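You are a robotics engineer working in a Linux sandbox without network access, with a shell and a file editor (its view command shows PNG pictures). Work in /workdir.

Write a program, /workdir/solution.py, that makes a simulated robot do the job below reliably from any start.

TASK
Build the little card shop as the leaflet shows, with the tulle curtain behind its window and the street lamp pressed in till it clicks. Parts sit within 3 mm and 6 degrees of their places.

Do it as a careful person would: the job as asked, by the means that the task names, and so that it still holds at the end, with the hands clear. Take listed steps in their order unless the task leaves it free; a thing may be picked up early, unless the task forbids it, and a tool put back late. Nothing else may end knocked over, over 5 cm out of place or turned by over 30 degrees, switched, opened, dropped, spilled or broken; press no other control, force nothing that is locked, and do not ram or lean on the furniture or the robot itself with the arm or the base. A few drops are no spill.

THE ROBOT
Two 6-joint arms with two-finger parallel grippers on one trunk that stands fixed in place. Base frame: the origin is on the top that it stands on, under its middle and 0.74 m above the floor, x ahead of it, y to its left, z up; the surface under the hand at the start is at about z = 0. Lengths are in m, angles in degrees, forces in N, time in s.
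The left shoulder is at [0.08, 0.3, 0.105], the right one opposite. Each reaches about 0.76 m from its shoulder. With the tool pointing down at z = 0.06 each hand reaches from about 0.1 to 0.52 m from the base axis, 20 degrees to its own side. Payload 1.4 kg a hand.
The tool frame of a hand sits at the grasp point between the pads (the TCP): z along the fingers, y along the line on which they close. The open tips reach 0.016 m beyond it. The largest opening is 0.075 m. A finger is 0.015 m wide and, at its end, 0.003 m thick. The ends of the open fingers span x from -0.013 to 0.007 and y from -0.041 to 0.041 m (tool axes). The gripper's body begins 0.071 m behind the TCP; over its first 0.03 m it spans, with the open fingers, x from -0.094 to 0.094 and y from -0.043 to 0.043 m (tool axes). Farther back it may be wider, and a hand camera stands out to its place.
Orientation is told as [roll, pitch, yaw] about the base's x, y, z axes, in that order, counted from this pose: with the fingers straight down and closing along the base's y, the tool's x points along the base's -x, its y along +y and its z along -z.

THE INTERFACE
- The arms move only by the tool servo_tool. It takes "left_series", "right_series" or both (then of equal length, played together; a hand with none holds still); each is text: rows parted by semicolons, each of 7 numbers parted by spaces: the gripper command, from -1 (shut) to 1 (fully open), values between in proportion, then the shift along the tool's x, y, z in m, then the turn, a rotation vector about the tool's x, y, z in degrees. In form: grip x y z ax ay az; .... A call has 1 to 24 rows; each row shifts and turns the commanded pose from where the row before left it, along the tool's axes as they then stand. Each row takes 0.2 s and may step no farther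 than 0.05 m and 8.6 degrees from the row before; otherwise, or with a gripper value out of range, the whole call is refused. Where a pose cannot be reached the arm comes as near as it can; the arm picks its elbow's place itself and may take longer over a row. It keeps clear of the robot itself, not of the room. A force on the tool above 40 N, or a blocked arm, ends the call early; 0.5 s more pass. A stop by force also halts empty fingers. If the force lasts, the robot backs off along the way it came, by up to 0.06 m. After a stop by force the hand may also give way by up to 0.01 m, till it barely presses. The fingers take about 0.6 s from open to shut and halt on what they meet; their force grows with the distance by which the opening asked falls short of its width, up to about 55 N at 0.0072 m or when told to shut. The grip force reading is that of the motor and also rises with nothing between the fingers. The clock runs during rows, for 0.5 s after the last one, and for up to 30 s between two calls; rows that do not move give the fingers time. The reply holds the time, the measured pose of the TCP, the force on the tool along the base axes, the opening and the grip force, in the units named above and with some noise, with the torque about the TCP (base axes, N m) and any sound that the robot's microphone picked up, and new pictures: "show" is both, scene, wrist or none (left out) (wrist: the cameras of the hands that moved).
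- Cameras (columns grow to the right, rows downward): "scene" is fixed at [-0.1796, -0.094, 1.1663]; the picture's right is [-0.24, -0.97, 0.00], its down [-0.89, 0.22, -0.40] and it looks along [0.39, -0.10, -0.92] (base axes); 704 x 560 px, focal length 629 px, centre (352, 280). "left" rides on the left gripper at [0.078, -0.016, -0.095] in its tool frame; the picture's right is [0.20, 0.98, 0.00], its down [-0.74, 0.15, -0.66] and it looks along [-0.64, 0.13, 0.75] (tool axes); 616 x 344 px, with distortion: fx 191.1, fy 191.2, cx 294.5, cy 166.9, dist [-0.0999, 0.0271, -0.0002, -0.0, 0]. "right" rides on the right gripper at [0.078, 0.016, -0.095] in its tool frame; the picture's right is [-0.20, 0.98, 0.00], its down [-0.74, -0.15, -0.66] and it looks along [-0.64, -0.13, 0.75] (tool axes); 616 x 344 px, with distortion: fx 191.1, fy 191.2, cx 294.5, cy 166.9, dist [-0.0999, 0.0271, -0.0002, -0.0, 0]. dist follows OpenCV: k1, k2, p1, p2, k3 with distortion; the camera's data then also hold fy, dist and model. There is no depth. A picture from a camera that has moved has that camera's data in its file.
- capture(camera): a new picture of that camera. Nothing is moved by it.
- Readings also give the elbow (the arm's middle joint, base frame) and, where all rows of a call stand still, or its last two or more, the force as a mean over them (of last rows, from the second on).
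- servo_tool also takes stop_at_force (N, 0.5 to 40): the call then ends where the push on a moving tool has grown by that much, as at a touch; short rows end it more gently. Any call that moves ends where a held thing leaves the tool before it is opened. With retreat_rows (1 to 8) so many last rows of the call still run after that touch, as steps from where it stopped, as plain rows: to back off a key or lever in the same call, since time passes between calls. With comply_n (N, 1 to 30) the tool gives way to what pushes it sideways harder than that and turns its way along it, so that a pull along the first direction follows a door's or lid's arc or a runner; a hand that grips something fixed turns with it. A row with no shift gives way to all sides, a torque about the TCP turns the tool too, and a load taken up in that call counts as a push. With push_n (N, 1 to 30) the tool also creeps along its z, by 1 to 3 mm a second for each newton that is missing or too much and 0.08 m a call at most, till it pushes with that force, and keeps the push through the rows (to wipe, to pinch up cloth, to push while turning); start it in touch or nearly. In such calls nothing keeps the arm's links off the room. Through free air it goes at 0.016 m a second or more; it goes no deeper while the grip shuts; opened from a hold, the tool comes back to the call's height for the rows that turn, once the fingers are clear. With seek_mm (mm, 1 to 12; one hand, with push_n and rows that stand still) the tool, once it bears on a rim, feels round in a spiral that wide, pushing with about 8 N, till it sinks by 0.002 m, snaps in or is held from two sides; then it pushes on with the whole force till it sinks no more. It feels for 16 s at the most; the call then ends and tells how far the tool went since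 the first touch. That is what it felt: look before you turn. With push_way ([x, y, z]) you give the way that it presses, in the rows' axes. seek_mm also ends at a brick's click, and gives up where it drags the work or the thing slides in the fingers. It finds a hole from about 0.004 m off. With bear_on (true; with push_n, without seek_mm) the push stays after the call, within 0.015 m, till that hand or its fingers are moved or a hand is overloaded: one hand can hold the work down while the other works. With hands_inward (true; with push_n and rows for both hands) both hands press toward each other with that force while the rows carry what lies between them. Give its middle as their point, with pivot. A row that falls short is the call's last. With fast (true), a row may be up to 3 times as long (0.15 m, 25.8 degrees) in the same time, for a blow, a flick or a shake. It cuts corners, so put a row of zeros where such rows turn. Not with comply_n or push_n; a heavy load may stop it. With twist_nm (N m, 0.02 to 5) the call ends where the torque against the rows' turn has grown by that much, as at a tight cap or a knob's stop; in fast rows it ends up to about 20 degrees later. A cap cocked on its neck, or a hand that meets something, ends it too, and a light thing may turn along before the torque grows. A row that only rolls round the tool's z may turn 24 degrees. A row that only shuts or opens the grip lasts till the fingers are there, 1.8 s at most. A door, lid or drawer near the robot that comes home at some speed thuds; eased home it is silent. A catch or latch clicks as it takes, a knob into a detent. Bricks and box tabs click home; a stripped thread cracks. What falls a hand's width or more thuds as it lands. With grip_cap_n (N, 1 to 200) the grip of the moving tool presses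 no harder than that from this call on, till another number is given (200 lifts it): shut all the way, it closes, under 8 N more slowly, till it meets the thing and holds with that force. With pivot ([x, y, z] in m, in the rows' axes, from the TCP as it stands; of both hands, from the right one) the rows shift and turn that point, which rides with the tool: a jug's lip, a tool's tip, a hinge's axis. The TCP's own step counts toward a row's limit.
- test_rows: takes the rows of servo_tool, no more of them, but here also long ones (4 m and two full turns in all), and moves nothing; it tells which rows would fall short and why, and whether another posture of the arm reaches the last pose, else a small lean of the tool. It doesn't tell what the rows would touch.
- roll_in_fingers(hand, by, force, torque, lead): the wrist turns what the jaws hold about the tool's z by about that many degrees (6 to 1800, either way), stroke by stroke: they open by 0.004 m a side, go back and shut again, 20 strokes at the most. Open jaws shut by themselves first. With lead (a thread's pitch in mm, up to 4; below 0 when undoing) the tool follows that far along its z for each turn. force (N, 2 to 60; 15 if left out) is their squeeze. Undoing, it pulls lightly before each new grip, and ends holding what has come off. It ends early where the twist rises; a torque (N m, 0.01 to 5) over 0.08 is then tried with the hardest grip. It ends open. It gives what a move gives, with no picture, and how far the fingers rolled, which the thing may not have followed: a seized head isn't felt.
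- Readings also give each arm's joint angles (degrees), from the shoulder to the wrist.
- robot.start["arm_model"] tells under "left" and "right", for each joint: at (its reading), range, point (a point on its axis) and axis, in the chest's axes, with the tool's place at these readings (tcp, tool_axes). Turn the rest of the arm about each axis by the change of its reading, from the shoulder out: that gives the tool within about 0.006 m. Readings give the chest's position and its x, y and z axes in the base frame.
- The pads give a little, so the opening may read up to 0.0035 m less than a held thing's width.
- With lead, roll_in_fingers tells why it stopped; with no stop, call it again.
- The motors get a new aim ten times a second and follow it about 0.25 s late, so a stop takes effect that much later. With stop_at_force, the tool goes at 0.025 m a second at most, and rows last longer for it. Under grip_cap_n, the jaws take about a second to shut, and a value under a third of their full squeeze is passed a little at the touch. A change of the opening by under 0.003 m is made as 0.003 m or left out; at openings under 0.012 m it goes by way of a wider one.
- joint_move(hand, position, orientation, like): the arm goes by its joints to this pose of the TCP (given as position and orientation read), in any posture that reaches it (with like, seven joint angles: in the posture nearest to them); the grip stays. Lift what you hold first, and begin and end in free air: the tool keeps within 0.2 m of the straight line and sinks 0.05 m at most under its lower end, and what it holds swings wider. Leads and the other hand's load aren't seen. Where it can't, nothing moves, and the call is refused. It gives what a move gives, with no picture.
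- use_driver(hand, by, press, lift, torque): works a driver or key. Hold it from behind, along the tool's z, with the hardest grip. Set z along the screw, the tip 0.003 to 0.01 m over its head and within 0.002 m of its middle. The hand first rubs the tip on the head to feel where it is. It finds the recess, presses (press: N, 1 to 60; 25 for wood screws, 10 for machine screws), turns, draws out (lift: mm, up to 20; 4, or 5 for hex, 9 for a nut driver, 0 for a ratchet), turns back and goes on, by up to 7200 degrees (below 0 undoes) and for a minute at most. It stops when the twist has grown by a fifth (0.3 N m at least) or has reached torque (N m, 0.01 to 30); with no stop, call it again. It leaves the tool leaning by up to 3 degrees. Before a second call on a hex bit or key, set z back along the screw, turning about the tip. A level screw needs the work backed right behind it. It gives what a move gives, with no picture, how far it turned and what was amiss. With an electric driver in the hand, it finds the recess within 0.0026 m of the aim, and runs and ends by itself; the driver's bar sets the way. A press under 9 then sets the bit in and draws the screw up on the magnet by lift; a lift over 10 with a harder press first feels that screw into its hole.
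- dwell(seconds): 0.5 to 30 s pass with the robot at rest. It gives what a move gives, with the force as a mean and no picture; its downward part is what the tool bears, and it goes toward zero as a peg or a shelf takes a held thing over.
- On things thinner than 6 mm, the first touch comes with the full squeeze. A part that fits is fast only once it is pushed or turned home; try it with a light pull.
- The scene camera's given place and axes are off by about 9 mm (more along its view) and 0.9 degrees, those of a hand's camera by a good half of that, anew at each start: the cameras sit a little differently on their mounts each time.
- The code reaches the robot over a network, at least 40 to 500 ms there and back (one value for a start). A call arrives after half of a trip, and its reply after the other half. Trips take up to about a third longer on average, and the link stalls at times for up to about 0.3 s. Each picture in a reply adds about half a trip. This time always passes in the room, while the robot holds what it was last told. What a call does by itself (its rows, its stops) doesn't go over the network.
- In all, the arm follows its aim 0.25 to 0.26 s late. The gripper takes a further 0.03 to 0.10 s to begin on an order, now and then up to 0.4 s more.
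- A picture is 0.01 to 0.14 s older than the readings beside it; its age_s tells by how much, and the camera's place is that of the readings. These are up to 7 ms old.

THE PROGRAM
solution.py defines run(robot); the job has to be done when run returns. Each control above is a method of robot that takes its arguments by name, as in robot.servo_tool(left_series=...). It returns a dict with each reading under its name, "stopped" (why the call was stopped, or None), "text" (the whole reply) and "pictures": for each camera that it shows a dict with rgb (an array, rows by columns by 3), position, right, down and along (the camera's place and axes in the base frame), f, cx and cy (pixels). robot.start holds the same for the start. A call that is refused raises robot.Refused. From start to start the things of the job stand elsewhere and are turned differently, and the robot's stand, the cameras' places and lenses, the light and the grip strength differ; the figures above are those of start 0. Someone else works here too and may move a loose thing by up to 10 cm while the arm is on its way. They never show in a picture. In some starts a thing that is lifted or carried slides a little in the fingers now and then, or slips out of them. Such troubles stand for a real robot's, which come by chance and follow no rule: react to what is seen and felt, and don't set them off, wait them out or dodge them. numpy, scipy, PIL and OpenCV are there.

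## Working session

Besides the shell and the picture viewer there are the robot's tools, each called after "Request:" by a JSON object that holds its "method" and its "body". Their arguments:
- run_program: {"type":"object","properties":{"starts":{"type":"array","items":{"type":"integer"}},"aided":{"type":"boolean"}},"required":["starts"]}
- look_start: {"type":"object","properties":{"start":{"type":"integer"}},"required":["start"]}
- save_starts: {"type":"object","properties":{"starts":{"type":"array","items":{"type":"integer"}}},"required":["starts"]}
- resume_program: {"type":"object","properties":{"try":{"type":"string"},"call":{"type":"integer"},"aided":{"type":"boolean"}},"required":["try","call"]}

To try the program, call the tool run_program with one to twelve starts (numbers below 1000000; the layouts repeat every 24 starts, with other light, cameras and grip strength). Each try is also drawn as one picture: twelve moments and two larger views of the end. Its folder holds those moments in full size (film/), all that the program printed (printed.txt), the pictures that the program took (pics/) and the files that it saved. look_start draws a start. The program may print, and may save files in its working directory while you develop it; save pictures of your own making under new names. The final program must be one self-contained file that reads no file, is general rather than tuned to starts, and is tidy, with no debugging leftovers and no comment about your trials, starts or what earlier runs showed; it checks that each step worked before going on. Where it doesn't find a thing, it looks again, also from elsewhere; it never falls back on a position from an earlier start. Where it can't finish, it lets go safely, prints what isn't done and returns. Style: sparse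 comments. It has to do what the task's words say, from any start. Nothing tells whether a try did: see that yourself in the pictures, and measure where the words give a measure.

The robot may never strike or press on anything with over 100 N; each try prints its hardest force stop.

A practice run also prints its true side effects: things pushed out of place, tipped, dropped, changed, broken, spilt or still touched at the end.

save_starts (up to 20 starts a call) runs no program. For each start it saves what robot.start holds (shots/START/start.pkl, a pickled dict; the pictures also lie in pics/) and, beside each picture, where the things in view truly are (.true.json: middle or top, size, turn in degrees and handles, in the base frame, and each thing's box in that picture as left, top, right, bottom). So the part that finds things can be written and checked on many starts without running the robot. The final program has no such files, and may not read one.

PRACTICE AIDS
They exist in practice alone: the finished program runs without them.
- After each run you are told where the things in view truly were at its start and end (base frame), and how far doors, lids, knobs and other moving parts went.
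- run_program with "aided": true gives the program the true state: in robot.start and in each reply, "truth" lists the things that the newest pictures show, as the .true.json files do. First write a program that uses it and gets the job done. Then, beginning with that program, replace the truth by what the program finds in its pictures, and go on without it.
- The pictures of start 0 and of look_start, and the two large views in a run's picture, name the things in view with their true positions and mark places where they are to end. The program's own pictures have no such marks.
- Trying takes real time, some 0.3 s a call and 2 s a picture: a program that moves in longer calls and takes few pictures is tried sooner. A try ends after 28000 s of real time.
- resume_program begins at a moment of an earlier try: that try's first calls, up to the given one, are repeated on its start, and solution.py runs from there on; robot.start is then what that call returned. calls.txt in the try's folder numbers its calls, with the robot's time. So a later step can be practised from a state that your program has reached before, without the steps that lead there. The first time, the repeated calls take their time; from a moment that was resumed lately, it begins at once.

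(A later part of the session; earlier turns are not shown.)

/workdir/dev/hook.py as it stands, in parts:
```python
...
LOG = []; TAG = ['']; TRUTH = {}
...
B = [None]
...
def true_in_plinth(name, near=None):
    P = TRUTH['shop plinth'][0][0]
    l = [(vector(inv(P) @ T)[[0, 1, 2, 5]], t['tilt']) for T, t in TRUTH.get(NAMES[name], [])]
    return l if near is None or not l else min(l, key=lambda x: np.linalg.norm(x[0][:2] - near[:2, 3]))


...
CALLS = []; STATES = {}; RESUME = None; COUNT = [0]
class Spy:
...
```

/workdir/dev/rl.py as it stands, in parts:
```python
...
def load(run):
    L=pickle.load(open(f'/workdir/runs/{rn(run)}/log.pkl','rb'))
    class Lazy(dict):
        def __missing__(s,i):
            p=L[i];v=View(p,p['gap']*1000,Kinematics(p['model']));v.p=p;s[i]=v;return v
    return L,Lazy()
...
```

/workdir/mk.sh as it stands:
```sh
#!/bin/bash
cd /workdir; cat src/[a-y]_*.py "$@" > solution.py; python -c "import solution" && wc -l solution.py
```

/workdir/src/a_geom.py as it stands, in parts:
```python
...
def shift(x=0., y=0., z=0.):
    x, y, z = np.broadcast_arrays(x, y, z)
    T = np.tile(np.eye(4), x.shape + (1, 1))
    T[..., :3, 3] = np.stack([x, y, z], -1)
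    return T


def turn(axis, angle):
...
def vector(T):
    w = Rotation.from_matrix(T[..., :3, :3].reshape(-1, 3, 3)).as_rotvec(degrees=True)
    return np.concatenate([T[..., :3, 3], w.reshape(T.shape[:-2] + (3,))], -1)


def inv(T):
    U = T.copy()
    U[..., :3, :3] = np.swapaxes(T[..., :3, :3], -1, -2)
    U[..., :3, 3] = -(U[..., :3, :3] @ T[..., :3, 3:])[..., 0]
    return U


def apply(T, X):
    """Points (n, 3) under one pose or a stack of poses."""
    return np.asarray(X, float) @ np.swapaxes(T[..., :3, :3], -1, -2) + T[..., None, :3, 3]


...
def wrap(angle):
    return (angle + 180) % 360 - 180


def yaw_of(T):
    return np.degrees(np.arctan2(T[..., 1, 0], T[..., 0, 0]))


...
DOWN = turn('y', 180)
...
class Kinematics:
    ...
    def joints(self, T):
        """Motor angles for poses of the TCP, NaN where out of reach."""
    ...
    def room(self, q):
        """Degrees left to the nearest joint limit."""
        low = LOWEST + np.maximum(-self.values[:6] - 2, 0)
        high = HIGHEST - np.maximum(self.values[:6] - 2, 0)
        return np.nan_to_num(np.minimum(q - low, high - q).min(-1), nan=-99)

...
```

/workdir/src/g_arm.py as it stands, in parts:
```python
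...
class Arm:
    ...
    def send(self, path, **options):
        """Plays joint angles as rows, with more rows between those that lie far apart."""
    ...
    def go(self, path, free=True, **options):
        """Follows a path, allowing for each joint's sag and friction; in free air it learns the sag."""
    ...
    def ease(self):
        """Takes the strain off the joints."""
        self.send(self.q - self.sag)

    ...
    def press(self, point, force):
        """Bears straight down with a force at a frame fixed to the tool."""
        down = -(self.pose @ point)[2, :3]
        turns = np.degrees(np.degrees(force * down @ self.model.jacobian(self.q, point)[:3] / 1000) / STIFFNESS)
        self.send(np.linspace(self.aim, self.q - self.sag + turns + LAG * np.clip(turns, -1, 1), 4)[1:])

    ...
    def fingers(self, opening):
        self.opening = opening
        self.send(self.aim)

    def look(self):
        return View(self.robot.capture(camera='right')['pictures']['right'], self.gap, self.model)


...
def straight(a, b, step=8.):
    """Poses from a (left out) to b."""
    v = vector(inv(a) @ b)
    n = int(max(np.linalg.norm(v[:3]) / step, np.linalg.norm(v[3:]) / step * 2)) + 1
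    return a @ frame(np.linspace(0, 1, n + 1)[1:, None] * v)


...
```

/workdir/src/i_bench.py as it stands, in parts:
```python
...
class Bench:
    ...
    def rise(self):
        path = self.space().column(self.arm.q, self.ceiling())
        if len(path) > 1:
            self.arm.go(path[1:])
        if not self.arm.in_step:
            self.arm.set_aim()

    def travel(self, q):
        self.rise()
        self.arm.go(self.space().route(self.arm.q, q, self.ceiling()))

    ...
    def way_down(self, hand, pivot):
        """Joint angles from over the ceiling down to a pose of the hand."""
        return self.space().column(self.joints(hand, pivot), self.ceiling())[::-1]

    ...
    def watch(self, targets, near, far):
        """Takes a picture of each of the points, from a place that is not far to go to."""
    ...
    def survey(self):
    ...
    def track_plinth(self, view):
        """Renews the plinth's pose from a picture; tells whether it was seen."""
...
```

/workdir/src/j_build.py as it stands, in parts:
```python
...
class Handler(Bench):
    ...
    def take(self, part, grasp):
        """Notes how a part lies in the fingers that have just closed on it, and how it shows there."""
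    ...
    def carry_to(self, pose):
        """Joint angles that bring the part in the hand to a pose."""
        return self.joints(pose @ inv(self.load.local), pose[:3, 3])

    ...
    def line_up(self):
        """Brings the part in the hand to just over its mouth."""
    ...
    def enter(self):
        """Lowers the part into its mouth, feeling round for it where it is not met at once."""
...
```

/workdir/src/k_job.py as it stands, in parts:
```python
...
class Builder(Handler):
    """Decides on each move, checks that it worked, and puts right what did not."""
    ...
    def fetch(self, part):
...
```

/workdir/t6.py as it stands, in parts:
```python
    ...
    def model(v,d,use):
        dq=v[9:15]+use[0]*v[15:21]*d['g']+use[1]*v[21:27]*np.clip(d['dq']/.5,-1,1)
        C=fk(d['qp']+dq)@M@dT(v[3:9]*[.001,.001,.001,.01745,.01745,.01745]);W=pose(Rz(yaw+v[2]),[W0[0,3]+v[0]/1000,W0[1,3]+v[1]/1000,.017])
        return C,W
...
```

View /workdir/v/a.png

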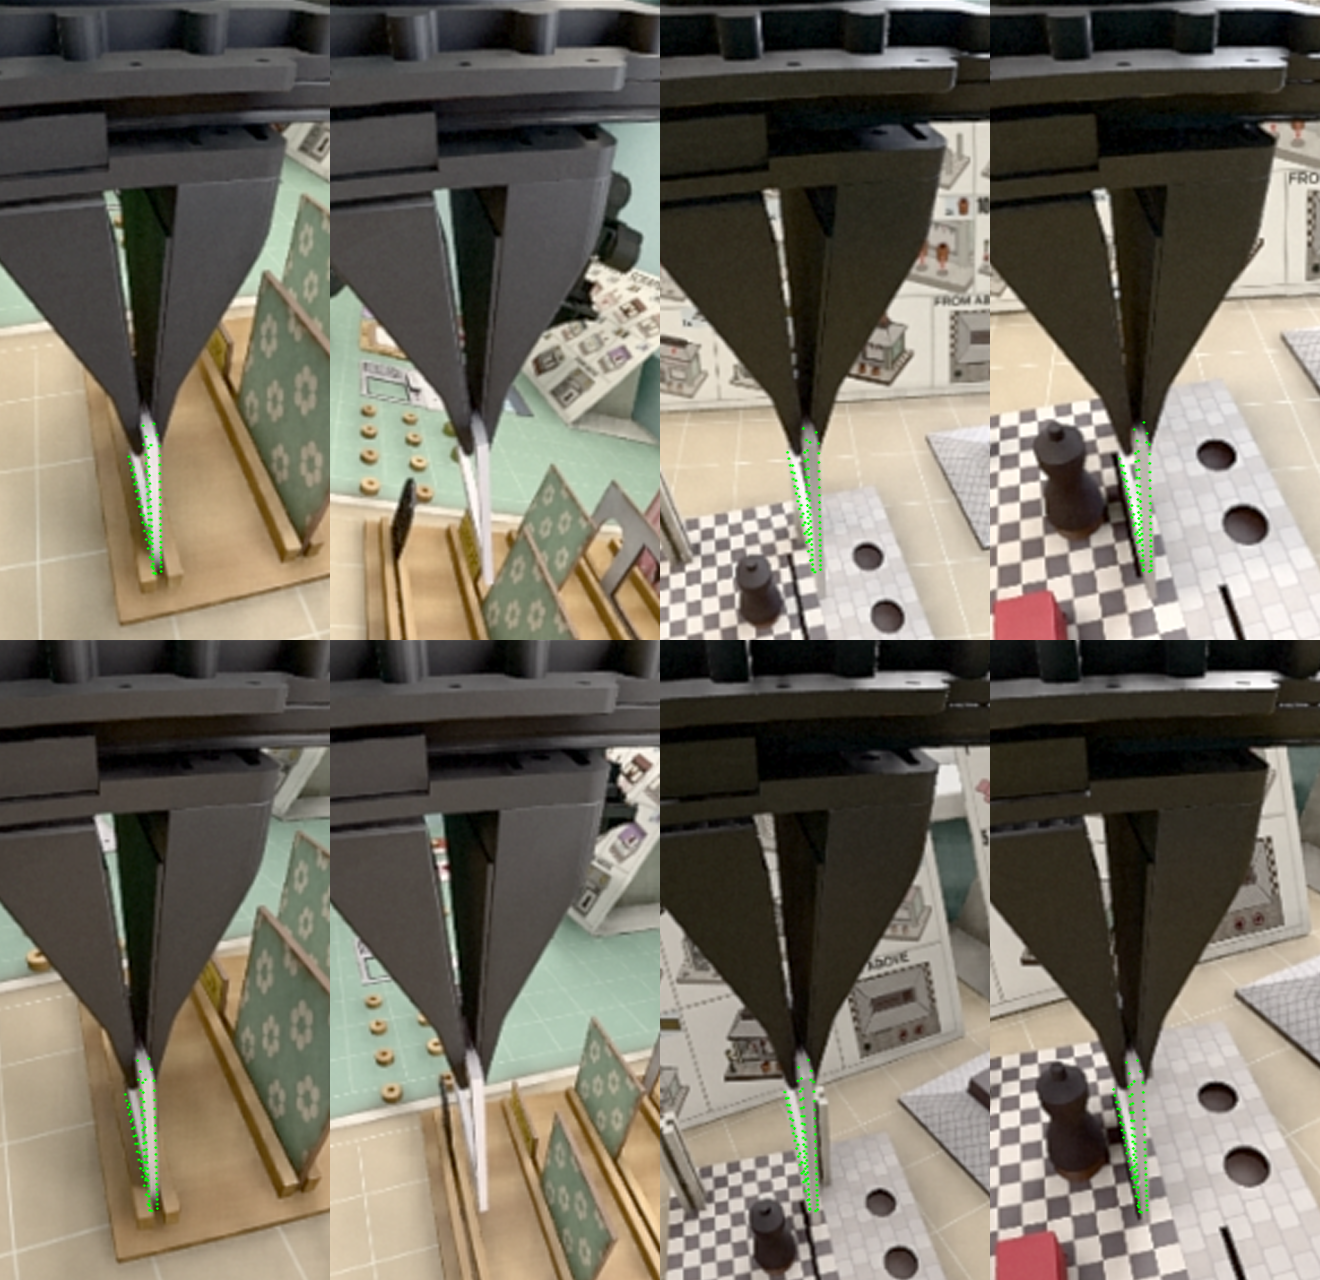

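```bash
cd /workdir && cat > dev/x10.py <<'EOF'

import builtins
def print(*a): builtins.print(*a, file=OUT, flush=True)
def save(): pickle.dump((CALLS, STATES), open('calls.pkl', 'wb'))
def tl(b, name='curtain'):
    b.arm.look(); LOG.clear(); t = true_in_plinth(name, np.eye(4)); home = {'curtain': -8, 'gate': -39}[name]
    return '%2d(y%+.1f w%+.0f)' % (t[1], t[0][1] - home, wrap(t[0][3] * 2) / 2)

def twist(b, angle):
    T = b.load.pose
    goal = T @ turn('z', angle - yaw_of(inv(b.site.pose) @ T))
    b.arm.go([b.carry_to(U) for U in straight(T, goal, 2)], free=False)

def bump(b, speeds):
    arm = b.arm; arm.opening = 26; out = []
    for side in (0, 180):
        H = b.plinth.pose @ shift(-72, 62, 108) @ turn('z', side) @ DOWN
        if arm.model.room(arm.model.joints(H)) > 4: break
    way = b.way_down(H, H[:3, 3]); b.travel(way[0]); b.track_plinth(arm.look())
    H = b.plinth.pose @ shift(-72, 62, 108) @ turn('z', side) @ DOWN; arm.go(b.way_down(H, H[:3, 3]))
    for speed in speeds:
        for a, c in ((0, 10), (10, -10), (-10, 0)):
            ys = np.linspace(a, c, int(abs(c - a) / speed / .2) + 2)[1:]
            arm.go([b.joints(H @ shift(y=y), H[:3, 3]) for y in ys], free=False)
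        out.append(tl(b))
    b.rise(); b.watch([apply(b.plinth.pose, [(0, -20, 40)])[0]], 170, 240); b.track_plinth(arm.look())
    return out

def cap(b, n):
    b.arm.send([b.arm.aim] * 4, grip_cap_n=n); return 'cap %.1f/%.1f' % (b.arm.reply['right_grip_force'], b.arm.gap)

def run(robot):
    global OUT; OUT = open('dev.txt', 'w')
    robot = Spy(robot); b = B[0] = Builder(robot); arm = b.arm; b.failed = []
    try:
        b.survey(); part = b.parts[2]
        k0 = int(abs(robot.start['right_position'][0]) * 1e5)
        for trial in range(10):
            mode = 'ABCDE'[(trial + k0) % 5]
            if part.base is b.rack:
                b.fetch(part); loc = part.local
            else:
                g = inv(loc); H = part.pose @ g; arm.opening = 40
                b.travel(b.way_down(H, H[:3, 3])[0]); b.track_plinth(arm.look()); H = part.pose @ g
                arm.go(b.way_down(H, H[:3, 3])); arm.fingers(0); arm.ease()
                b.take(part, g)
                arm.go(arm.model.joints(straight(arm.pose, shift(z=16) @ arm.pose, 4))); b.rise()
            b.line_up(); n0 = COUNT[0]; b.enter(); n = COUNT[0] - n0; arm.press(part.local, 6); c = ''; P0 = TRUTH['shop plinth'][0][0]
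            if mode == 'A': arm.ease(); arm.ease(); c = cap(b, 1)
            if mode == 'B': twist(b, 5); arm.ease(); arm.ease(); c = cap(b, 1)
            if mode == 'C': arm.ease(); arm.ease(); c = cap(b, 3); twist(b, 5)
            if mode == 'D': arm.ease(); arm.ease(); c = cap(b, 1); twist(b, 5)
            if mode == 'E': arm.ease(); arm.ease(); c = cap(b, 8); twist(b, 5); arm.ease(); c += cap(b, 1)
            r = vector(inv(b.site.pose) @ part.pose); t0 = tl(b)
            arm.fingers(14); b.load, part.base, part.local = None, b.site.host, b.site.local
            t1 = tl(b); arm.send(arm.aim, grip_cap_n=200); b.rise(); t2 = tl(b)
            print(mode, 'calls', n, c, r[[1, 3, 5]].round(1), 'plinth %.0f' % yaw_of(inv(P0) @ TRUTH['shop plinth'][0][0]), t0, t1, t2, 'BUMP', *(bump(b, (10, 25, 60)) if int(t2[:2]) < 5 else ()))
    except Exception:
        import traceback; print('CRASH', traceback.format_exc())
    finally:
        save(); OUT.close()
EOF
./mk.sh dev/hook.py dev/x10.py
```

```text
1920 solution.py
```

Request:
{"method": "run_program", "body": {"starts": [1,6,7,8,9,16], "aided": true}}

```text
start 1: the program ran to its end; ended at 901 s after 594 calls; force stops 0; side effects: none; picture: runs/027_start1/film.png
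truly, at the start (base frame, m): shop plinth middle [0.328, -0.378, 0.051], turned -7.0 degrees; striped rear wall middle [0.435, -0.175, 0.048], turned -90.0 degrees; short side wall middle [0.267, -0.215, 0.048], turned -90.0 degrees; short side wall middle [0.323, -0.135, 0.048], turned -90.0 degrees; shop front wall middle [0.379, -0.175, 0.048], turned -90.0 degrees; tulle curtain middle [0.211, -0.215, 0.045], turned -90.0 degrees; arched gate middle [0.21, -0.125, 0.04], turned -90.0 degrees; little dress form middle [0.085, -0.629, 0.035], turned -158.0 degrees; little shop counter middle [0.104, -0.511, 0.017], turned 31.0 degrees; little rose pot middle [0.164, -0.466, 0.016], turned -161.0 degrees; little rose pot middle [0.152, -0.688, 0.016], turned 151.0 degrees; lattice roof middle [0.307, -0.584, 0.023], turned -94.0 degrees; roof sign middle [0.266, -0.13, 0.024], turned -90.0 degrees; brick chimney middle [0.372, -0.759, 0.017], turned -132.0 degrees; little street lamp middle [0.235, -0.758, 0.038], turned 58.0 degrees; blue house page middle [0.37, 0.245, 0.005], turned -92.0 degrees
truly, at the end (base frame, m): shop plinth middle [0.325, -0.38, 0.051], turned -5.0 degrees; striped rear wall middle [0.435, -0.175, 0.048], turned -90.0 degrees; short side wall middle [0.267, -0.215, 0.048], turned -90.0 degrees; short side wall middle [0.323, -0.135, 0.048], turned -90.0 degrees; shop front wall middle [0.379, -0.175, 0.048], turned -90.0 degrees; tulle curtain middle [0.35, -0.384, 0.046], turned 175.0 degrees; arched gate middle [0.21, -0.125, 0.04], turned -90.0 degrees; little dress form middle [0.085, -0.629, 0.035], turned -158.0 degrees; little shop counter middle [0.104, -0.511, 0.017], turned 31.0 degrees; little rose pot middle [0.164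, -0.466, 0.016], turned -161.0 degrees; little rose pot middle [0.152, -0.688, 0.016], turned 151.0 degrees; lattice roof middle [0.307, -0.584, 0.023], turned -94.0 degrees; roof sign middle [0.266, -0.13, 0.024], turned -90.0 degrees; brick chimney middle [0.372, -0.759, 0.017], turned -132.0 degrees; little street lamp middle [0.235, -0.758, 0.038], turned 58.0 degrees; blue house page middle [0.37, 0.245, 0.005], turned -92.0 degrees

start 6: the program ran to its end; ended at 913 s after 605 calls; force stops 0; side effects: none; picture: runs/027_start6/film.png
truly, at the start (base frame, m): shop plinth middle [0.285, -0.32, 0.051], turned -90.0 degrees; striped rear wall middle [0.414, -0.07, 0.048], turned -86.0 degrees; short side wall middle [0.249, -0.122, 0.048], turned -86.0 degrees; short side wall middle [0.299, -0.038, 0.048], turned -86.0 degrees; shop front wall middle [0.358, -0.074, 0.048], turned -86.0 degrees; tulle curtain middle [0.193, -0.125, 0.045], turned -86.0 degrees; arched gate middle [0.185, -0.036, 0.04], turned -86.0 degrees; little dress form middle [0.417, -0.288, 0.035], turned 30.0 degrees; little shop counter middle [0.154, -0.274, 0.017], turned 148.0 degrees; little rose pot middle [0.344, -0.517, 0.016], turned 39.0 degrees; little rose pot middle [0.286, -0.51, 0.016], turned -66.0 degrees; lattice roof middle [0.382, -0.674, 0.023], turned 83.0 degrees; roof sign middle [0.242, -0.037, 0.024], turned -86.0 degrees; brick chimney middle [0.136, -0.518, 0.017], turned 112.0 degrees; little street lamp middle [0.246, -0.641, 0.038], turned 111.0 degrees; blue house page middle [0.37, 0.345, 0.005], turned -92.0 degrees
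truly, at the end (base frame, m): shop plinth middle [0.283, -0.318, 0.051], turned -87.0 degrees; striped rear wall middle [0.414, -0.07, 0.048], turned -86.0 degrees; short side wall middle [0.249, -0.122, 0.048], turned -86.0 degrees; short side wall middle [0.299, -0.038, 0.048], turned -86.0 degrees; shop front wall middle [0.358, -0.074, 0.048], turned -86.0 degrees; tulle curtain middle [0.27, -0.346, 0.046], turned -87.0 degrees; arched gate middle [0.185, -0.036, 0.04], turned -86.0 degrees; little dress form middle [0.417, -0.288, 0.035], turned 30.0 degrees; little shop counter middle [0.154, -0.274, 0.017], turned 148.0 degrees; little rose pot middle [0.344, -0.517, 0.016], turned 39.0 degrees; little rose pot middle [0.286, -0.51, 0.016], turned -66.0 degrees; lattice roof middle [0.382, -0.674, 0.023], turned 83.0 degrees; roof sign middle [0.242, -0.037, 0.024], turned -86.0 degrees; brick chimney middle [0.136, -0.518, 0.017], turned 112.0 degrees; little street lamp middle [0.246, -0.641, 0.038], turned 111.0 degrees; blue house page middle [0.37, 0.345, 0.005], turned -92.0 degrees

start 7: the program ran to its end; ended at 761 s after 584 calls; force stops 0; side effects: none; picture: runs/027_start7/film.png
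truly, at the start (base frame, m): shop plinth middle [0.277, -0.409, 0.051], turned -91.0 degrees; striped rear wall middle [0.441, -0.2, 0.048], turned -90.0 degrees; short side wall middle [0.273, -0.24, 0.048], turned -90.0 degrees; short side wall middle [0.329, -0.16, 0.048], turned -90.0 degrees; shop front wall middle [0.385, -0.2, 0.048], turned -90.0 degrees; tulle curtain middle [0.217, -0.24, 0.045], turned -90.0 degrees; arched gate middle [0.215, -0.15, 0.04], turned -90.0 degrees; little dress form middle [0.254, -0.595, 0.035], turned 125.0 degrees; little shop counter middle [0.142, -0.502, 0.017], turned -58.0 degrees; little rose pot middle [0.352, -0.561, 0.016], turned -112.0 degrees; little rose pot middle [0.399, -0.486, 0.016], turned -54.0 degrees; lattice roof middle [0.365, -0.708, 0.023], turned -90.0 degrees; roof sign middle [0.271, -0.155, 0.024], turned -90.0 degrees; brick chimney middle [0.058, -0.53, 0.017], turned 61.0 degrees; little street lamp middle [0.219, -0.68, 0.038], turned 113.0 degrees; blue house page middle [0.37, 0.245, 0.005], turned -92.0 degrees
truly, at the end (base frame, m): shop plinth middle [0.275, -0.409, 0.051], turned -88.0 degrees; striped rear wall middle [0.441, -0.2, 0.048], turned -90.0 degrees; short side wall middle [0.273, -0.24, 0.048], turned -90.0 degrees; short side wall middle [0.329, -0.16, 0.048], turned -90.0 degrees; shop front wall middle [0.385, -0.2, 0.048], turned -90.0 degrees; tulle curtain middle [0.268, -0.435, 0.047], turned 93.0 degrees; arched gate middle [0.215, -0.15, 0.04], turned -90.0 degrees; little dress form middle [0.254, -0.595, 0.035], turned 125.0 degrees; little shop counter middle [0.142, -0.502, 0.017], turned -58.0 degrees; little rose pot middle [0.352, -0.561,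 0.016], turned -112.0 degrees; little rose pot middle [0.399, -0.486, 0.016], turned -54.0 degrees; lattice roof middle [0.365, -0.708, 0.023], turned -90.0 degrees; roof sign middle [0.271, -0.155, 0.024], turned -90.0 degrees; brick chimney middle [0.058, -0.53, 0.017], turned 61.0 degrees; little street lamp middle [0.219, -0.68, 0.038], turned 113.0 degrees; blue house page middle [0.37, 0.245, 0.005], turned -92.0 degrees

start 8: the program ran to its end; ended at 392 s after 248 calls; force stops 0; side effects: none; picture: runs/027_start8/film.png
truly, at the start (base frame, m): shop plinth middle [0.331, -0.431, 0.051], turned -6.0 degrees; striped rear wall middle [0.435, -0.175, 0.048], turned -90.0 degrees; short side wall middle [0.267, -0.215, 0.048], turned -90.0 degrees; short side wall middle [0.323, -0.135, 0.048], turned -90.0 degrees; shop front wall middle [0.379, -0.175, 0.048], turned -90.0 degrees; tulle curtain middle [0.211, -0.215, 0.045], turned -90.0 degrees; little dress form middle [0.099, -0.497, 0.035], turned -52.0 degrees; little shop counter middle [0.056, -0.584, 0.017], turned 4.0 degrees; little rose pot middle [0.355, -0.295, 0.016], turned -101.0 degrees; little rose pot middle [0.188, -0.522, 0.016], turned 76.0 degrees; lattice roof middle [0.381, -0.678, 0.023], turned -81.0 degrees; roof sign middle [0.266, -0.13, 0.024], turned -90.0 degrees; brick chimney middle [0.242, -0.647, 0.017], turned 78.0 degrees; little street lamp middle [0.158, -0.689, 0.038], turned 80.0 degrees; blue house page middle [0.37, 0.245, 0.005], turned -92.0 degrees; slotted panel stand middle [0.322, -0.175, 0.009], turned -90.0 degrees
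truly, at the end (base frame, m): shop plinth middle [0.33, -0.429, 0.051], turned -6.0 degrees; striped rear wall middle [0.435, -0.175, 0.048], turned -90.0 degrees; short side wall middle [0.267, -0.215, 0.048], turned -90.0 degrees; short side wall middle [0.323, -0.135, 0.048], turned -90.0 degrees; shop front wall middle [0.379, -0.175, 0.048], turned -90.0 degrees; tulle curtain middle [0.354, -0.447, 0.046], turned 174.0 degrees; little dress form middle [0.099, -0.497, 0.035], turned -52.0 degrees; little shop counter middle [0.056, -0.584, 0.017], turned 4.0 degrees; little rose pot middle [0.355, -0.295, 0.016], turned -101.0 degrees; little rose pot middle [0.188, -0.522, 0.016], turned 76.0 degrees; lattice roof middle [0.381, -0.678, 0.023], turned -81.0 degrees; roof sign middle [0.266, -0.13, 0.024], turned -90.0 degrees; brick chimney middle [0.242, -0.647, 0.017], turned 78.0 degrees; little street lamp middle [0.158, -0.689, 0.038], turned 80.0 degrees; blue house page middle [0.37, 0.245, 0.005], turned -92.0 degrees; scrapbook leaflet middle [0.579, 0.38, 0.133], turned -90.0 degrees

start 9: the program ran to its end; ended at 856 s after 644 calls; force stops 0; side effects: none; picture: runs/027_start9/film.png
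truly, at the start (base frame, m): shop plinth middle [0.214, -0.43, 0.051], turned 85.0 degrees; striped rear wall middle [0.422, -0.192, 0.048], turned -83.0 degrees; short side wall middle [0.26, -0.251, 0.048], turned -83.0 degrees; short side wall middle [0.306, -0.165, 0.048], turned -83.0 degrees; shop front wall middle [0.367, -0.199, 0.048], turned -83.0 degrees; tulle curtain middle [0.204, -0.258, 0.045], turned -83.0 degrees; arched gate middle [0.193, -0.168, 0.04], turned -83.0 degrees; little dress form middle [0.432, -0.353, 0.035], turned 96.0 degrees; little shop counter middle [0.253, -0.611, 0.017], turned 20.0 degrees; little rose pot middle [0.388, -0.504, 0.016], turned 126.0 degrees; little rose pot middle [0.193, -0.672, 0.016], turned -58.0 degrees; lattice roof middle [0.377, -0.656, 0.023], turned 96.0 degrees; roof sign middle [0.249, -0.167, 0.024], turned -83.0 degrees; brick chimney middle [0.106, -0.619, 0.017], turned 105.0 degrees; little street lamp middle [0.237, -0.72, 0.038], turned 117.0 degrees; blue house page middle [0.37, 0.245, 0.005], turned -92.0 degrees
truly, at the end (base frame, m): shop plinth middle [0.213, -0.431, 0.051], turned 85.0 degrees; striped rear wall middle [0.422, -0.192, 0.048], turned -83.0 degrees; short side wall middle [0.26, -0.251, 0.048], turned -83.0 degrees; short side wall middle [0.306, -0.165, 0.048], turned -83.0 degrees; shop front wall middle [0.367, -0.199, 0.048], turned -83.0 degrees; tulle curtain middle [0.223, -0.405, 0.047], turned -95.0 degrees; arched gate middle [0.193, -0.168, 0.04], turned -83.0 degrees; little dress form middle [0.432, -0.353, 0.035], turned 96.0 degrees; little shop counter middle [0.253, -0.611, 0.017], turned 20.0 degrees; little rose pot middle [0.388, -0.504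, 0.016], turned 126.0 degrees; little rose pot middle [0.193, -0.672, 0.016], turned -58.0 degrees; lattice roof middle [0.377, -0.656, 0.023], turned 96.0 degrees; roof sign middle [0.249, -0.167, 0.024], turned -83.0 degrees; brick chimney middle [0.106, -0.619, 0.017], turned 105.0 degrees; little street lamp middle [0.237, -0.72, 0.038], turned 117.0 degrees; blue house page middle [0.37, 0.245, 0.005], turned -92.0 degrees

start 16: the program ran to its end; ended at 885 s after 659 calls; force stops 0; side effects: none; picture: runs/027_start16/film.png
truly, at the start (base frame, m): shop plinth middle [0.332, -0.299, 0.051], turned -14.0 degrees; striped rear wall middle [0.422, -0.092, 0.048], turned -95.0 degrees; short side wall middle [0.251, -0.117, 0.048], turned -95.0 degrees; short side wall middle [0.314, -0.043, 0.048], turned -95.0 degrees; shop front wall middle [0.366, -0.087, 0.048], turned -95.0 degrees; tulle curtain middle [0.195, -0.113, 0.045], turned -95.0 degrees; arched gate middle [0.202, -0.023, 0.04], turned -95.0 degrees; little dress form middle [0.101, -0.535, 0.035], turned 69.0 degrees; little shop counter middle [0.161, -0.373, 0.017], turned -172.0 degrees; little rose pot middle [0.217, -0.511, 0.016], turned 149.0 degrees; little rose pot middle [0.039, -0.577, 0.016], turned 21.0 degrees; lattice roof middle [0.394, -0.521, 0.023], turned -85.0 degrees; roof sign middle [0.257, -0.033, 0.024], turned -95.0 degrees; brick chimney middle [0.037, -0.47, 0.017], turned 79.0 degrees; little street lamp middle [0.372, -0.637, 0.038], turned 81.0 degrees; blue house page middle [0.37, 0.345, 0.005], turned -92.0 degrees
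truly, at the end (base frame, m): shop plinth middle [0.325, -0.302, 0.051], turned -10.0 degrees; striped rear wall middle [0.422, -0.092, 0.048], turned -95.0 degrees; short side wall middle [0.251, -0.117, 0.048], turned -95.0 degrees; short side wall middle [0.314, -0.043, 0.048], turned -95.0 degrees; shop front wall middle [0.366, -0.087, 0.048], turned -95.0 degrees; tulle curtain middle [0.349, -0.314, 0.047], turned 171.0 degrees; arched gate middle [0.202, -0.023, 0.04], turned -95.0 degrees; little dress form middle [0.101, -0.535, 0.035], turned 69.0 degrees; little shop counter middle [0.161, -0.373, 0.017], turned -172.0 degrees; little rose pot middle [0.217, -0.511, 0.016], turned 149.0 degrees; little rose pot middle [0.039, -0.577, 0.016], turned 21.0 degrees; lattice roof middle [0.394, -0.521, 0.023], turned -85.0 degrees; roof sign middle [0.257, -0.033, 0.024], turned -95.0 degrees; brick chimney middle [0.037, -0.47, 0.017], turned 79.0 degrees; little street lamp middle [0.372, -0.637, 0.038], turned 81.0 degrees; blue house page middle [0.37, 0.345, 0.005], turned -92.0 degrees
```

```bash
cd /workdir; cat runs/027_start*/dev.txt | grep -v '!!' | sort | cut -c1-200
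```

```text
                                ~~~~~~~^^
    _send(self, path, **o); CALLS[-1].update(aim=self.aim.copy(), q=self.q.copy(), sag=self.sag.copy())
    arm.ease()
    b.line_up(); n0 = COUNT[0]; b.enter(); n = COUNT[0] - n0; arm.press(part.local, 6); c = ''; P0 = TRUTH['shop plinth'][0][0]
    raise Trouble(self.reply['stopped'])
    self.send(self.q - self.sag)
    sunk = self.try_mouth(x, y, n % 3 == 0)
    ~~~~~^^^^^^^^^^^^^^^^^
    ~~~~~~~~^^
    ~~~~~~~~~^^^^^^^^^^^^^^^^^^^
  File "solution.py", line 1554, in try_mouth
  File "solution.py", line 1573, in enter
  File "solution.py", line 1835, in _send2
  File "solution.py", line 1907, in run
  File "solution.py", line 947, in send
  File "solution.py", line 979, in ease
<run_path>.Trouble: stopped in row 1 (right hand): the held thing left the tool; the commanded pose is now the measured one
A calls 10 cap 4.9/3.0 [-0.4  0.   0.1] plinth 0  0(y+0.2 w+0)  0(y+0.2 w+0)  0(y+0.2 w+0) BUMP  0(y+0.1 w-1)  0(y+0.2 w-1)  0(y+0.2 w-1)
A calls 10 cap 5.1/3.0 [ 0.3 -0.6 -0.1] plinth 0  1(y+1.1 w+0)  1(y+0.1 w+0)  1(y+0.1 w+0) BUMP  1(y+0.1 w+0)  1(y+0.1 w+0)  0(y+1.1 w+0)
A calls 11 cap 5.0/2.9 [ 1.3 -0.1  0. ] plinth 0  0(y-0.7 w+0)  4(y-2.9 w+0)  4(y-2.9 w+0) BUMP 11(y-7.0 w+0) 11(y-7.0 w+0) 11(y+7.1 w+0)
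A calls 11 cap 5.3/2.7 [-0.2  0.1 -0. ] plinth 0  0(y-0.9 w+0)  4(y+2.1 w+0) 11(y+6.2 w+0) BUMP
A calls 12 cap 5.6/2.9 [ 0.   0.1 -0.1] plinth -0  0(y+0.7 w+0)  4(y-2.3 w+0) 11(y-6.4 w+0) BUMP
A calls 12 cap 6.1/2.9 [0.5 0.1 0.2] plinth -0  0(y-0.5 w+0)  4(y+1.5 w+0) 11(y+6.5 w+0) BUMP
A calls 18 cap 6.3/2.9 [0.1 0.2 0.3] plinth 0  0(y-0.5 w+0)  1(y-0.5 w+0)  1(y-0.5 w+0) BUMP  1(y+0.5 w+0)  1(y-1.5 w+0) 11(y+6.5 w+0)
A calls 42 cap 5.0/2.6 [-1.5  0.2 -0.1] plinth 0 12(y+0.3 w-1)  8(y+0.0 w-1)  8(y+0.0 w-1) BUMP
A calls 6 cap 5.0/3.0 [-0.5 -0.  -0. ] plinth 0  0(y+0.0 w+0)  1(y+0.0 w+0)  1(y+0.0 w+0) BUMP  0(y-1.0 w+0)  0(y+0.0 w+0)  0(y-1.0 w+0)
A calls 8 cap 4.9/2.9 [ 1.  -0.   0.2] plinth 0  0(y-0.0 w+1)  0(y-0.0 w+1)  0(y-0.0 w+1) BUMP 11(y-6.3 w+0) 11(y-7.3 w+0) 11(y-6.1 w+0)
A calls 9 cap 4.9/3.0 [-0.   0.1 -0.2] plinth -0  0(y+0.6 w+0)  1(y+0.6 w+0)  1(y+0.6 w+0) BUMP 11(y+6.6 w+0) 11(y+6.6 w+0) 11(y+5.6 w+0)
B calls 11 cap 5.8/2.9 [ 0.2 -0.5  1. ] plinth 1  0(y+0.2 w+0)  0(y+0.2 w+0)  0(y+0.2 w+0) BUMP  0(y+0.2 w+0)  0(y+0.2 w+0)  0(y-0.3 w+1)
B calls 11 cap 6.1/2.9 [-0.1  0.2  2.2] plinth 1  1(y+0.1 w+1)  1(y+0.1 w+1)  1(y+0.1 w+1) BUMP  1(y+0.1 w+1)  0(y+0.1 w+1)  0(y+0.1 w+1)
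B calls 12 cap 5.1/3.0 [-0.2  0.   2.1] plinth 1  0(y-0.4 w+1)  0(y-0.4 w+1)  0(y-0.4 w+1) BUMP  0(y-0.4 w+1)  0(y-0.4 w+1)  0(y-0.4 w+1)
B calls 40 cap 6.1/3.0 [-1.2 -0.3  1.7] plinth 0  1(y-0.8 w+1)  1(y+0.2 w+1)  1(y+0.2 w+1) BUMP  0(y-0.8 w+1)  0(y+0.2 w+1)  0(y+0.2 w+1)
B calls 43 cap 5.6/2.7 [-1.1  0.2  1.5] plinth 1  1(y+0.1 w+1)  4(y-1.9 w+0) 11(y-5.8 w+0) BUMP
B calls 7 cap 4.6/2.9 [-0.5 -0.2  1.5] plinth 1  0(y+0.7 w+1)  1(y+0.7 w+1)  1(y+0.7 w+1) BUMP  1(y-0.2 w+1)  1(y-0.2 w+1)  1(y-0.5 w+1)
B calls 7 cap 4.9/3.0 [-0.   0.4  2.2] plinth 1  0(y-0.5 w+1)  1(y+0.5 w+1)  1(y+0.5 w+1) BUMP 11(y+6.5 w+0) 11(y+6.5 w+0) 11(y-5.9 w+0)
B calls 7 cap 5.5/2.7 [-1.2  0.   1.3] plinth 0  0(y+0.1 w+1)  0(y+0.1 w+1)  0(y+0.1 w+1) BUMP  0(y+0.1 w+1)  0(y+0.1 w+1)  0(y+0.0 w+1)
B calls 8 cap 4.7/2.6 [-0.7 -0.1  2.3] plinth 0  8(y-0.9 w+1)  8(y-0.9 w+1)  8(y-0.9 w+1) BUMP
B calls 9 cap 4.7/2.9 [ 0.  -0.3  1.9] plinth 1  0(y-0.4 w+1)  0(y-0.4 w+1)  0(y-0.4 w+1) BUMP  0(y-0.2 w+1)  0(y-0.2 w+1)  1(y+0.8 w+1)
B calls 9 cap 6.6/2.9 [-0.2 -0.   2.1] plinth 1  0(y+0.0 w+1)  1(y-1.0 w+1)  1(y-1.0 w+1) BUMP  0(y-1.0 w+1)  0(y+0.0 w+1)  0(y+0.0 w+1)
C calls 10 cap 6.1/2.8 [-1.5 -0.4  4. ] plinth 0  0(y+0.1 w+0)  0(y+0.1 w+0)  0(y+0.1 w+0) BUMP 11(y+7.1 w+0) 11(y+7.1 w+0) 11(y+7.1 w+0)
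C calls 10 cap 6.6/2.7 [-1.6 -0.2  3.9] plinth 0  0(y+0.0 w+1)  0(y+0.0 w+1)  0(y+0.0 w+1) BUMP 11(y-7.1 w+0) 11(y+7.2 w+0) 11(y-7.4 w+0)
C calls 10 cap 7.3/2.9 [-1.7  0.3  3.8] plinth 0  1(y+1.1 w+1)  1(y-0.9 w+1)  1(y-0.9 w+1) BUMP  1(y+1.1 w+1)  1(y+0.1 w+1)  1(y+0.1 w+1)
C calls 11 cap 6.6/2.6 [-1.3 -0.2  4.5] plinth 0  7(y-0.7 w+1)  8(y-0.7 w+1)  8(y-0.7 w+1) BUMP
C calls 14 cap 7.8/2.9 [-1.1  0.5  3.6] plinth 1  1(y+0.5 w+0)  5(y+2.5 w+0) 11(y+6.5 w+0) BUMP
C calls 40 cap 6.5/2.9 [-2.1 -0.4  3.8] plinth 0  0(y+0.5 w+1)  0(y+0.5 w+1)  0(y+0.5 w+1) BUMP 11(y+6.8 w+0) 11(y+6.8 w+0) 11(y+6.4 w+0)
C calls 41 cap 6.2/2.6 [-0.4  0.1  4. ] plinth 0  1(y-0.7 w+1)  3(y+2.3 w+0) 11(y+6.3 w+0) BUMP
C calls 7 cap 6.3/2.8 [-1.8 -0.7  4.1] plinth 0  0(y-0.4 w+1)  3(y-2.4 w+0) 11(y-7.4 w+0) BUMP
C calls 7 cap 6.4/2.9 [-1.6 -0.4  3.9] plinth -0  0(y-0.4 w+1)  0(y-0.2 w+1)  0(y-0.2 w+1) BUMP  1(y+0.8 w+1)  1(y-0.6 w+0) 11(y+6.4 w+0)
C calls 8 cap 6.8/2.9 [-2.1 -0.4  3.9] plinth -0  0(y-0.2 w+1)  0(y-0.3 w+1)  0(y-0.3 w+1) BUMP  0(y-0.3 w+1)  0(y-0.3 w+1)  0(y-0.2 w+1)
C calls 8 cap 7.3/2.7 [-2.  -0.5  3.9] plinth -0  0(y+0.1 w+1)  1(y+1.1 w+0)  1(y+1.1 w+0) BUMP  1(y+0.1 w+0)  1(y+1.1 w+0)  1(y+1.2 w+0)
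CRASH Traceback (most recent call last):
D calls 10 cap 5.9/2.9 [-1.2 -0.1  4.4] plinth 0  0(y+0.1 w+1)  3(y+2.1 w+1) 11(y+7.1 w+0) BUMP
D calls 14 cap 5.3/2.9 [-1.6 -0.3  4.5] plinth 0  0(y-0.9 w+0)  0(y-0.9 w+0)  0(y-0.9 w+0) BUMP  0(y+0.1 w+0)  0(y+0.1 w+0)  0(y+0.3 w+1)
D calls 34 cap 4.7/3.0 [-1.2 -0.3  4.1] plinth 0  1(y-0.4 w+1)  0(y-0.4 w+1)  0(y-0.4 w+1) BUMP  1(y-1.4 w+0)  1(y-0.4 w+0)  0(y+0.6 w+0)
D calls 43 cap 5.0/2.9 [-1.7 -0.1  4.2] plinth -0  1(y+0.2 w+1)  4(y-2.8 w+0)  4(y-2.8 w+0) BUMP 11(y-6.9 w+0) 11(y-6.9 w+0) 11(y-6.7 w+0)
D calls 7 cap 5.5/2.7 [-0.1 -0.3  3.9] plinth -0  1(y-0.8 w+1)  1(y+0.2 w+1)  1(y+0.2 w+1) BUMP  1(y-0.8 w+1)  1(y-0.8 w+1)  2(y+1.2 w+1)
D calls 79 cap 4.9/2.6 [-0.8  0.6  4.3] plinth 0  6(y-0.0 w+1)  8(y-1.0 w+1)  8(y-1.0 w+1) BUMP
D calls 8 cap 5.2/2.6 [-0.8  0.   4.5] plinth 0  7(y-0.3 w+1)  5(y-2.8 w+0) 11(y-6.8 w+0) BUMP
D calls 9 cap 4.9/3.0 [-1.4 -0.5  4.1] plinth 0  0(y+0.1 w+1)  0(y+0.1 w+1)  0(y+0.1 w+1) BUMP  0(y+0.1 w+0)  0(y+0.1 w+0)  0(y+0.1 w+1)
D calls 9 cap 5.6/2.7 [-0.6 -0.5  4.2] plinth -0  0(y-1.4 w+0)  0(y-0.4 w+0)  0(y-0.4 w+0) BUMP  0(y-0.4 w+0)  0(y-0.4 w+0)  1(y-0.3 w+0)
D calls 9 cap 6.0/2.9 [-1.1 -0.2  4.1] plinth -0  0(y-0.5 w+0)  0(y-0.5 w+0)  0(y-0.5 w+0) BUMP  0(y-0.5 w+0)  0(y-0.5 w+0)  0(y-0.5 w+0)
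E calls 10 cap 10.1/2.7cap 6.2/3.1 [-0.7  0.2  2.1] plinth 0  1(y+0.1 w+1)  0(y+0.1 w+1)  0(y+0.1 w+1) BUMP  0(y+0.1 w+1)  0(y+0.1 w+1)  0(y+0.1 w+1)
E calls 10 cap 10.6/2.8cap 5.0/3.2 [-0.8 -0.   2.6] plinth 0  0(y+0.6 w+1)  4(y-2.4 w+0) 11(y-6.4 w+0) BUMP
E calls 12 cap 10.7/2.6cap 5.1/3.3 [-0.9  0.9  3.3] plinth 0  1(y+0.2 w+1)  1(y-0.7 w+1)  1(y-0.7 w+1) BUMP  1(y-0.7 w+1)  0(y+0.3 w+1)  0(y+0.3 w+0)
E calls 14 cap 8.5/2.7cap 5.6/3.0 [-1.4 -0.2  2.3] plinth -0  0(y+0.2 w+1)  4(y+2.2 w+1) 11(y+6.2 w+0) BUMP
E calls 6 cap 9.5/2.7cap 5.6/3.1 [-0.7 -0.4  2.5] plinth -0  0(y-0.5 w+1)  0(y-0.5 w+1)  0(y-0.5 w+1) BUMP  0(y-0.5 w+1)  0(y-0.5 w+1)  0(y-0.5 w+1)
E calls 7 cap 10.5/2.5cap 5.3/3.2 [-1.1 -0.2  3.5] plinth 0  0(y+0.1 w+1)  4(y+3.1 w+0) 11(y+7.1 w+0) BUMP
E calls 7 cap 10.7/2.6cap 5.0/3.1 [-1.7 -0.6  2.8] plinth -0  1(y+0.3 w+1)  1(y-0.5 w+1)  1(y-0.5 w+1) BUMP  0(y+0.5 w+1)  0(y+0.5 w+1)  0(y+0.3 w+1)
E calls 8 cap 10.6/2.6cap 5.2/3.4 [-1.3 -0.6  2.9] plinth 0  0(y+0.3 w+1)  4(y-2.9 w+0) 11(y-6.8 w+0) BUMP
E calls 8 cap 8.8/2.7cap 5.5/3.3 [-1.3 -0.7  2.4] plinth -0  0(y-0.3 w+1)  1(y-0.3 w+0)  1(y-0.3 w+0) BUMP  0(y-0.3 w+1)  0(y-0.3 w+1)  0(y-0.4 w+1)
E calls 9 cap 10.6/2.6cap 5.0/3.0 [-1.  -0.2  3.7] plinth 0  8(y-0.9 w+1)  8(y-0.9 w+1)  8(y+0.1 w+1) BUMP
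```

```bash
cd /workdir && ls -la --time-style=full-iso runs/027_start1/ runs/027_start9/dev.txt runs/026_start21/ | cut -c30-; nproc; free -g | head -2; for s in 6 15; do echo "--- $s"; awk '/^== lamp/{p=1} p' runs/026_start$s/dev.txt | cut -c1-150 | head -24; done; echo; awk '/^== lamp/{p=1} p' runs/026_start21/dev.txt | cut -c1-150 | head -24
```

```text
 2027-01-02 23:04:15.032803835 +0000 runs/027_start9/dev.txt



  4096 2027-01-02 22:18:33.860688217 +0000 .
  4096 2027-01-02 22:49:48.116767270 +0000 ..
766348 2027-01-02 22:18:11.808687287 +0000 calls.pkl
 13761 1970-01-01 00:00:00.000000000 +0000 calls.txt
 12024 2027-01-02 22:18:10.940687250 +0000 dev.txt
  4096 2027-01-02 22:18:33.376688196 +0000 film
545107 1970-01-01 00:00:00.000000000 +0000 film.png
665535 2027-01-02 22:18:11.792687286 +0000 log.pkl
 16384 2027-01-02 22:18:11.715119284 +0000 pics
     0 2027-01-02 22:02:10.210797643 +0000 printed.txt
 90325 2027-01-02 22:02:09.879880806 +0000 solution.py



4096 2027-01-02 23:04:00.732803232 +0000 .
4096 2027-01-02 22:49:48.116767270 +0000 ..
0190 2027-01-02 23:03:46.479187158 +0000 calls.pkl
3015 1970-01-01 00:00:00.000000000 +0000 calls.txt
1276 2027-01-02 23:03:46.472802630 +0000 dev.txt
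4096 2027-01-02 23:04:00.676803229 +0000 film
8330 1970-01-01 00:00:00.000000000 +0000 film.png
6384 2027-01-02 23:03:46.459606824 +0000 pics
   0 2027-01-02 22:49:38.084766846 +0000 printed.txt
0601 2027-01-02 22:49:37.746062657 +0000 solution.py
2
               total        used        free      shared  buff/cache   available
Mem:               3           0           3           0           0           3
--- 6
== lamp cost 1.7 tilt -0 [ 0.  0. 21.] to [-80. -60.  16.] pic 167 call 656
   locate lamp 167 0.75 [ 245.21 -646.7     0.07    0.  ]
   locate lamp 168 0.57 [ 247.38 -646.32    0.11    0.  ]
   take [ 0.17 -0.28 -0.73  0.24  1.76  0.  ] [ 0.17 -0.28 -0.73  0.24  1.76  0.  ]
   gap 16.3 force 49 call 668
   plinth [ 287.75 -324.69   -0.02  -88.56] 0.78
   plinth [ 288.03 -324.79   -0.01  -88.84] 0.66
   plinth [ 288.06 -324.33   -0.01  -88.69] 0.7
   lower -2 [ 0.2   0.28  4.08 -0.29 -0.03 -1.2 ] F [-0.1, 1.0, 8.2]
   lower 22 [ 0.2   0.89 21.63 -0.12  0.07 -0.79] F [-0.1, 0.0, -0.4]
   lower -2 [ 0.29  0.16  3.89 -0.33  0.07 -0.7 ] F [-2.0, 0.5, 7.6]
   lower 22 [ 0.82  0.5  22.03 -0.07 -0.01 -0.68] F [0.4, 0.2, -1.4]
   lower -2 [-1.93  4.4   7.18 -0.21  0.02 -0.99] F [-1.8, 1.6, 14.0]
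   lower 12 [-2.58  5.86 11.46  0.09  0.29 -0.87] F [0.8, -0.5, -0.7]
   plinth [ 288.11 -325.04   -0.01  -88.87] 0.67
   lower -2 [-0.6   0.05  7.05  0.04  0.07 -0.6 ] F [-0.8, 2.2, 13.1]
   lower 12 [-0.92  1.08 11.95  0.22  0.18 -0.08] F [0.2, 0.8, -1.6]
   lower -2 [ 1.29  0.35  4.06 -0.21  0.26 -0.41] F [-0.7, -0.8, 7.8]
   lower 12 [ 0.84  0.58 11.7  -0.2   0.27 -0.21] F [0.3, 0.4, -0.7]
   lower -2 [-1.8  -0.47  6.88 -0.09  0.34 -0.3 ] F [-2.3, 1.7, 13.1]
   lower 12 [-2.63 -0.04 11.7  -0.04  0.27 -0.3 ] F [-0.7, -0.9, -0.8]
   load 175 0.39 0.61 [ 0.5  -1.25  0.75] SLID
   plinth [ 288.3  -324.31    0.08  -88.57] 0.62
   lower -2 [-0.21 -0.3   4.87 -0.25  0.22 -0.1 ] F [-1.6, 2.4, 10.3]
--- 15
== lamp cost 1.7 tilt -0 [ 0.  0. 21.] to [-80. -60.  16.] pic 164 call 764
   locate lamp 164 0.74 [ 261.27 -692.24    0.26   -0.  ]
   locate lamp 165 0.74 [ 261.77 -692.3     0.32    0.  ]
   take [-1.58  0.16 -1.71  0.58  0.4  -0.  ] [-1.58  0.16 -1.71  0.58  0.4  -0.  ]
   gap 16.5 force 55 call 776
   plinth [ 276.95 -389.92   -0.06    7.81] 0.75
   plinth [ 277.5  -390.68   -0.36    7.77] 0.7
   plinth [ 277.47 -390.96   -0.41    7.72] [26.   53.13 33.26 13.   29.88]
   lower -2 [ 1.7  -0.15  4.35  0.04 -0.11 -0.22] F [0.2, -1.2, 8.9]
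   lower 22 [ 1.11 -0.87 21.51  0.05 -0.12  0.08] F [-0.2, -0.6, -1.6]
   lower -2 [0.46 0.29 4.46 0.2  0.01 0.28] F [1.2, -1.8, 8.9]
   lower 22 [-0.48 -1.37 21.44 -0.21  0.04 -0.02] F [0.4, -0.8, -1.4]
   lower -2 [-3.37  3.34  7.36  0.12 -0.09 -0.12] F [1.0, -1.4, 11.0]
   lower 12 [-4.53  0.41 11.48 -0.34  0.17 -0.02] F [-0.1, 0.4, -0.4]
   plinth [ 277.2  -391.31   -0.37    7.56] 0.68
   lower -2 [ 0.25  0.26  4.27  0.2  -0.21  0.03] F [-0.7, 0.6, 7.7]
   lower 12 [ 0.27 -0.07 11.9  -0.06 -0.05 -0.06] F [0.3, -1.3, -2.3]
   lower -2 [ 1.4   0.22  4.44  0.21 -0.06  0.14] F [0.0, 0.1, 9.9]
   lower 12 [ 0.54  0.01 11.8  -0.2  -0.03  0.04] F [0.0, 0.4, -1.6]
   lower -2 [-0.71 -1.24  7.39 -0.12  0.03  0.14] F [-0.2, -2.5, 11.0]
   lower 12 [-2.76 -4.17 11.12 -0.32  0.11 -0.06] F [-0.3, 0.5, -1.7]
   plinth [ 277.33 -391.     -0.3     7.63] 0.64
   lower -2 [-0.58  0.48  7.47  0.18  0.02 -0.03] F [1.5, -1.9, 11.6]
   lower 12 [-1.36 -0.15 13.11 -0.1   0.04  0.07] F [1.5, -1.6, 0.0]

== lamp cost 1.7 tilt -0 [ 0.  0. 21.] to [-80. -60.  16.] pic 147 call 558
   locate lamp 147 0.73 [ 192.84 -497.81    0.22   -0.  ]
   locate lamp 148 0.75 [ 193.17 -497.8     0.23   -0.  ]
   take [-0.04 -0.04 -1.02  0.5   0.14  0.  ] [-0.04 -0.04 -1.02  0.5   0.14  0.  ]
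   gap 16.3 force 58 call 570
   plinth [ 335.19 -297.02    0.06  -27.28] [ 42.   160.45  88.02  27.     7.02]
   plinth [ 335.52 -297.87    0.18  -27.23] 0.72
   plinth [ 335.58 -298.68    0.1   -27.51] 0.73
   lower -2 [ 0.32 -0.14  3.5  -0.11  0.21  0.3 ] F [-1.4, -0.8, 9.6]
   lower 2 [1.51 1.01 1.48 0.02 0.02 0.29] F [-0.1, 0.4, -1.9]
   press 8 [ 2.61 -0.14  0.8  -0.35 -0.02  0.38] F [0.6, 0.7, 9.5]
   !! call 593 None ['heard: snap']
   press 14 [ 1.2  -1.9  -0.9  -0.87  0.48  0.69] F [1.1, 1.1, 14.4]
 clicked TRUE [  0.89   2.55   0.9  114.31] tilt 0
   locate plinth 163 0.53 [ 335.48 -297.12   -0.04  -27.14]
   plinth [ 335.72 -296.35    0.    -27.24] 0.69
 examine curtain 0.48 [ 0.3  3.5  0.4 12.3  0.  -0.3] TRUE [ -0.04   5.51   0.   360.  ] tilt 11
curtain: no grasp will do
curtain: no grasp will do
curtain: no grasp will do
curtain: no grasp will do
curtain: no grasp will do
curtain: no grasp will do
TROUBLE the curtain could not be set in
```

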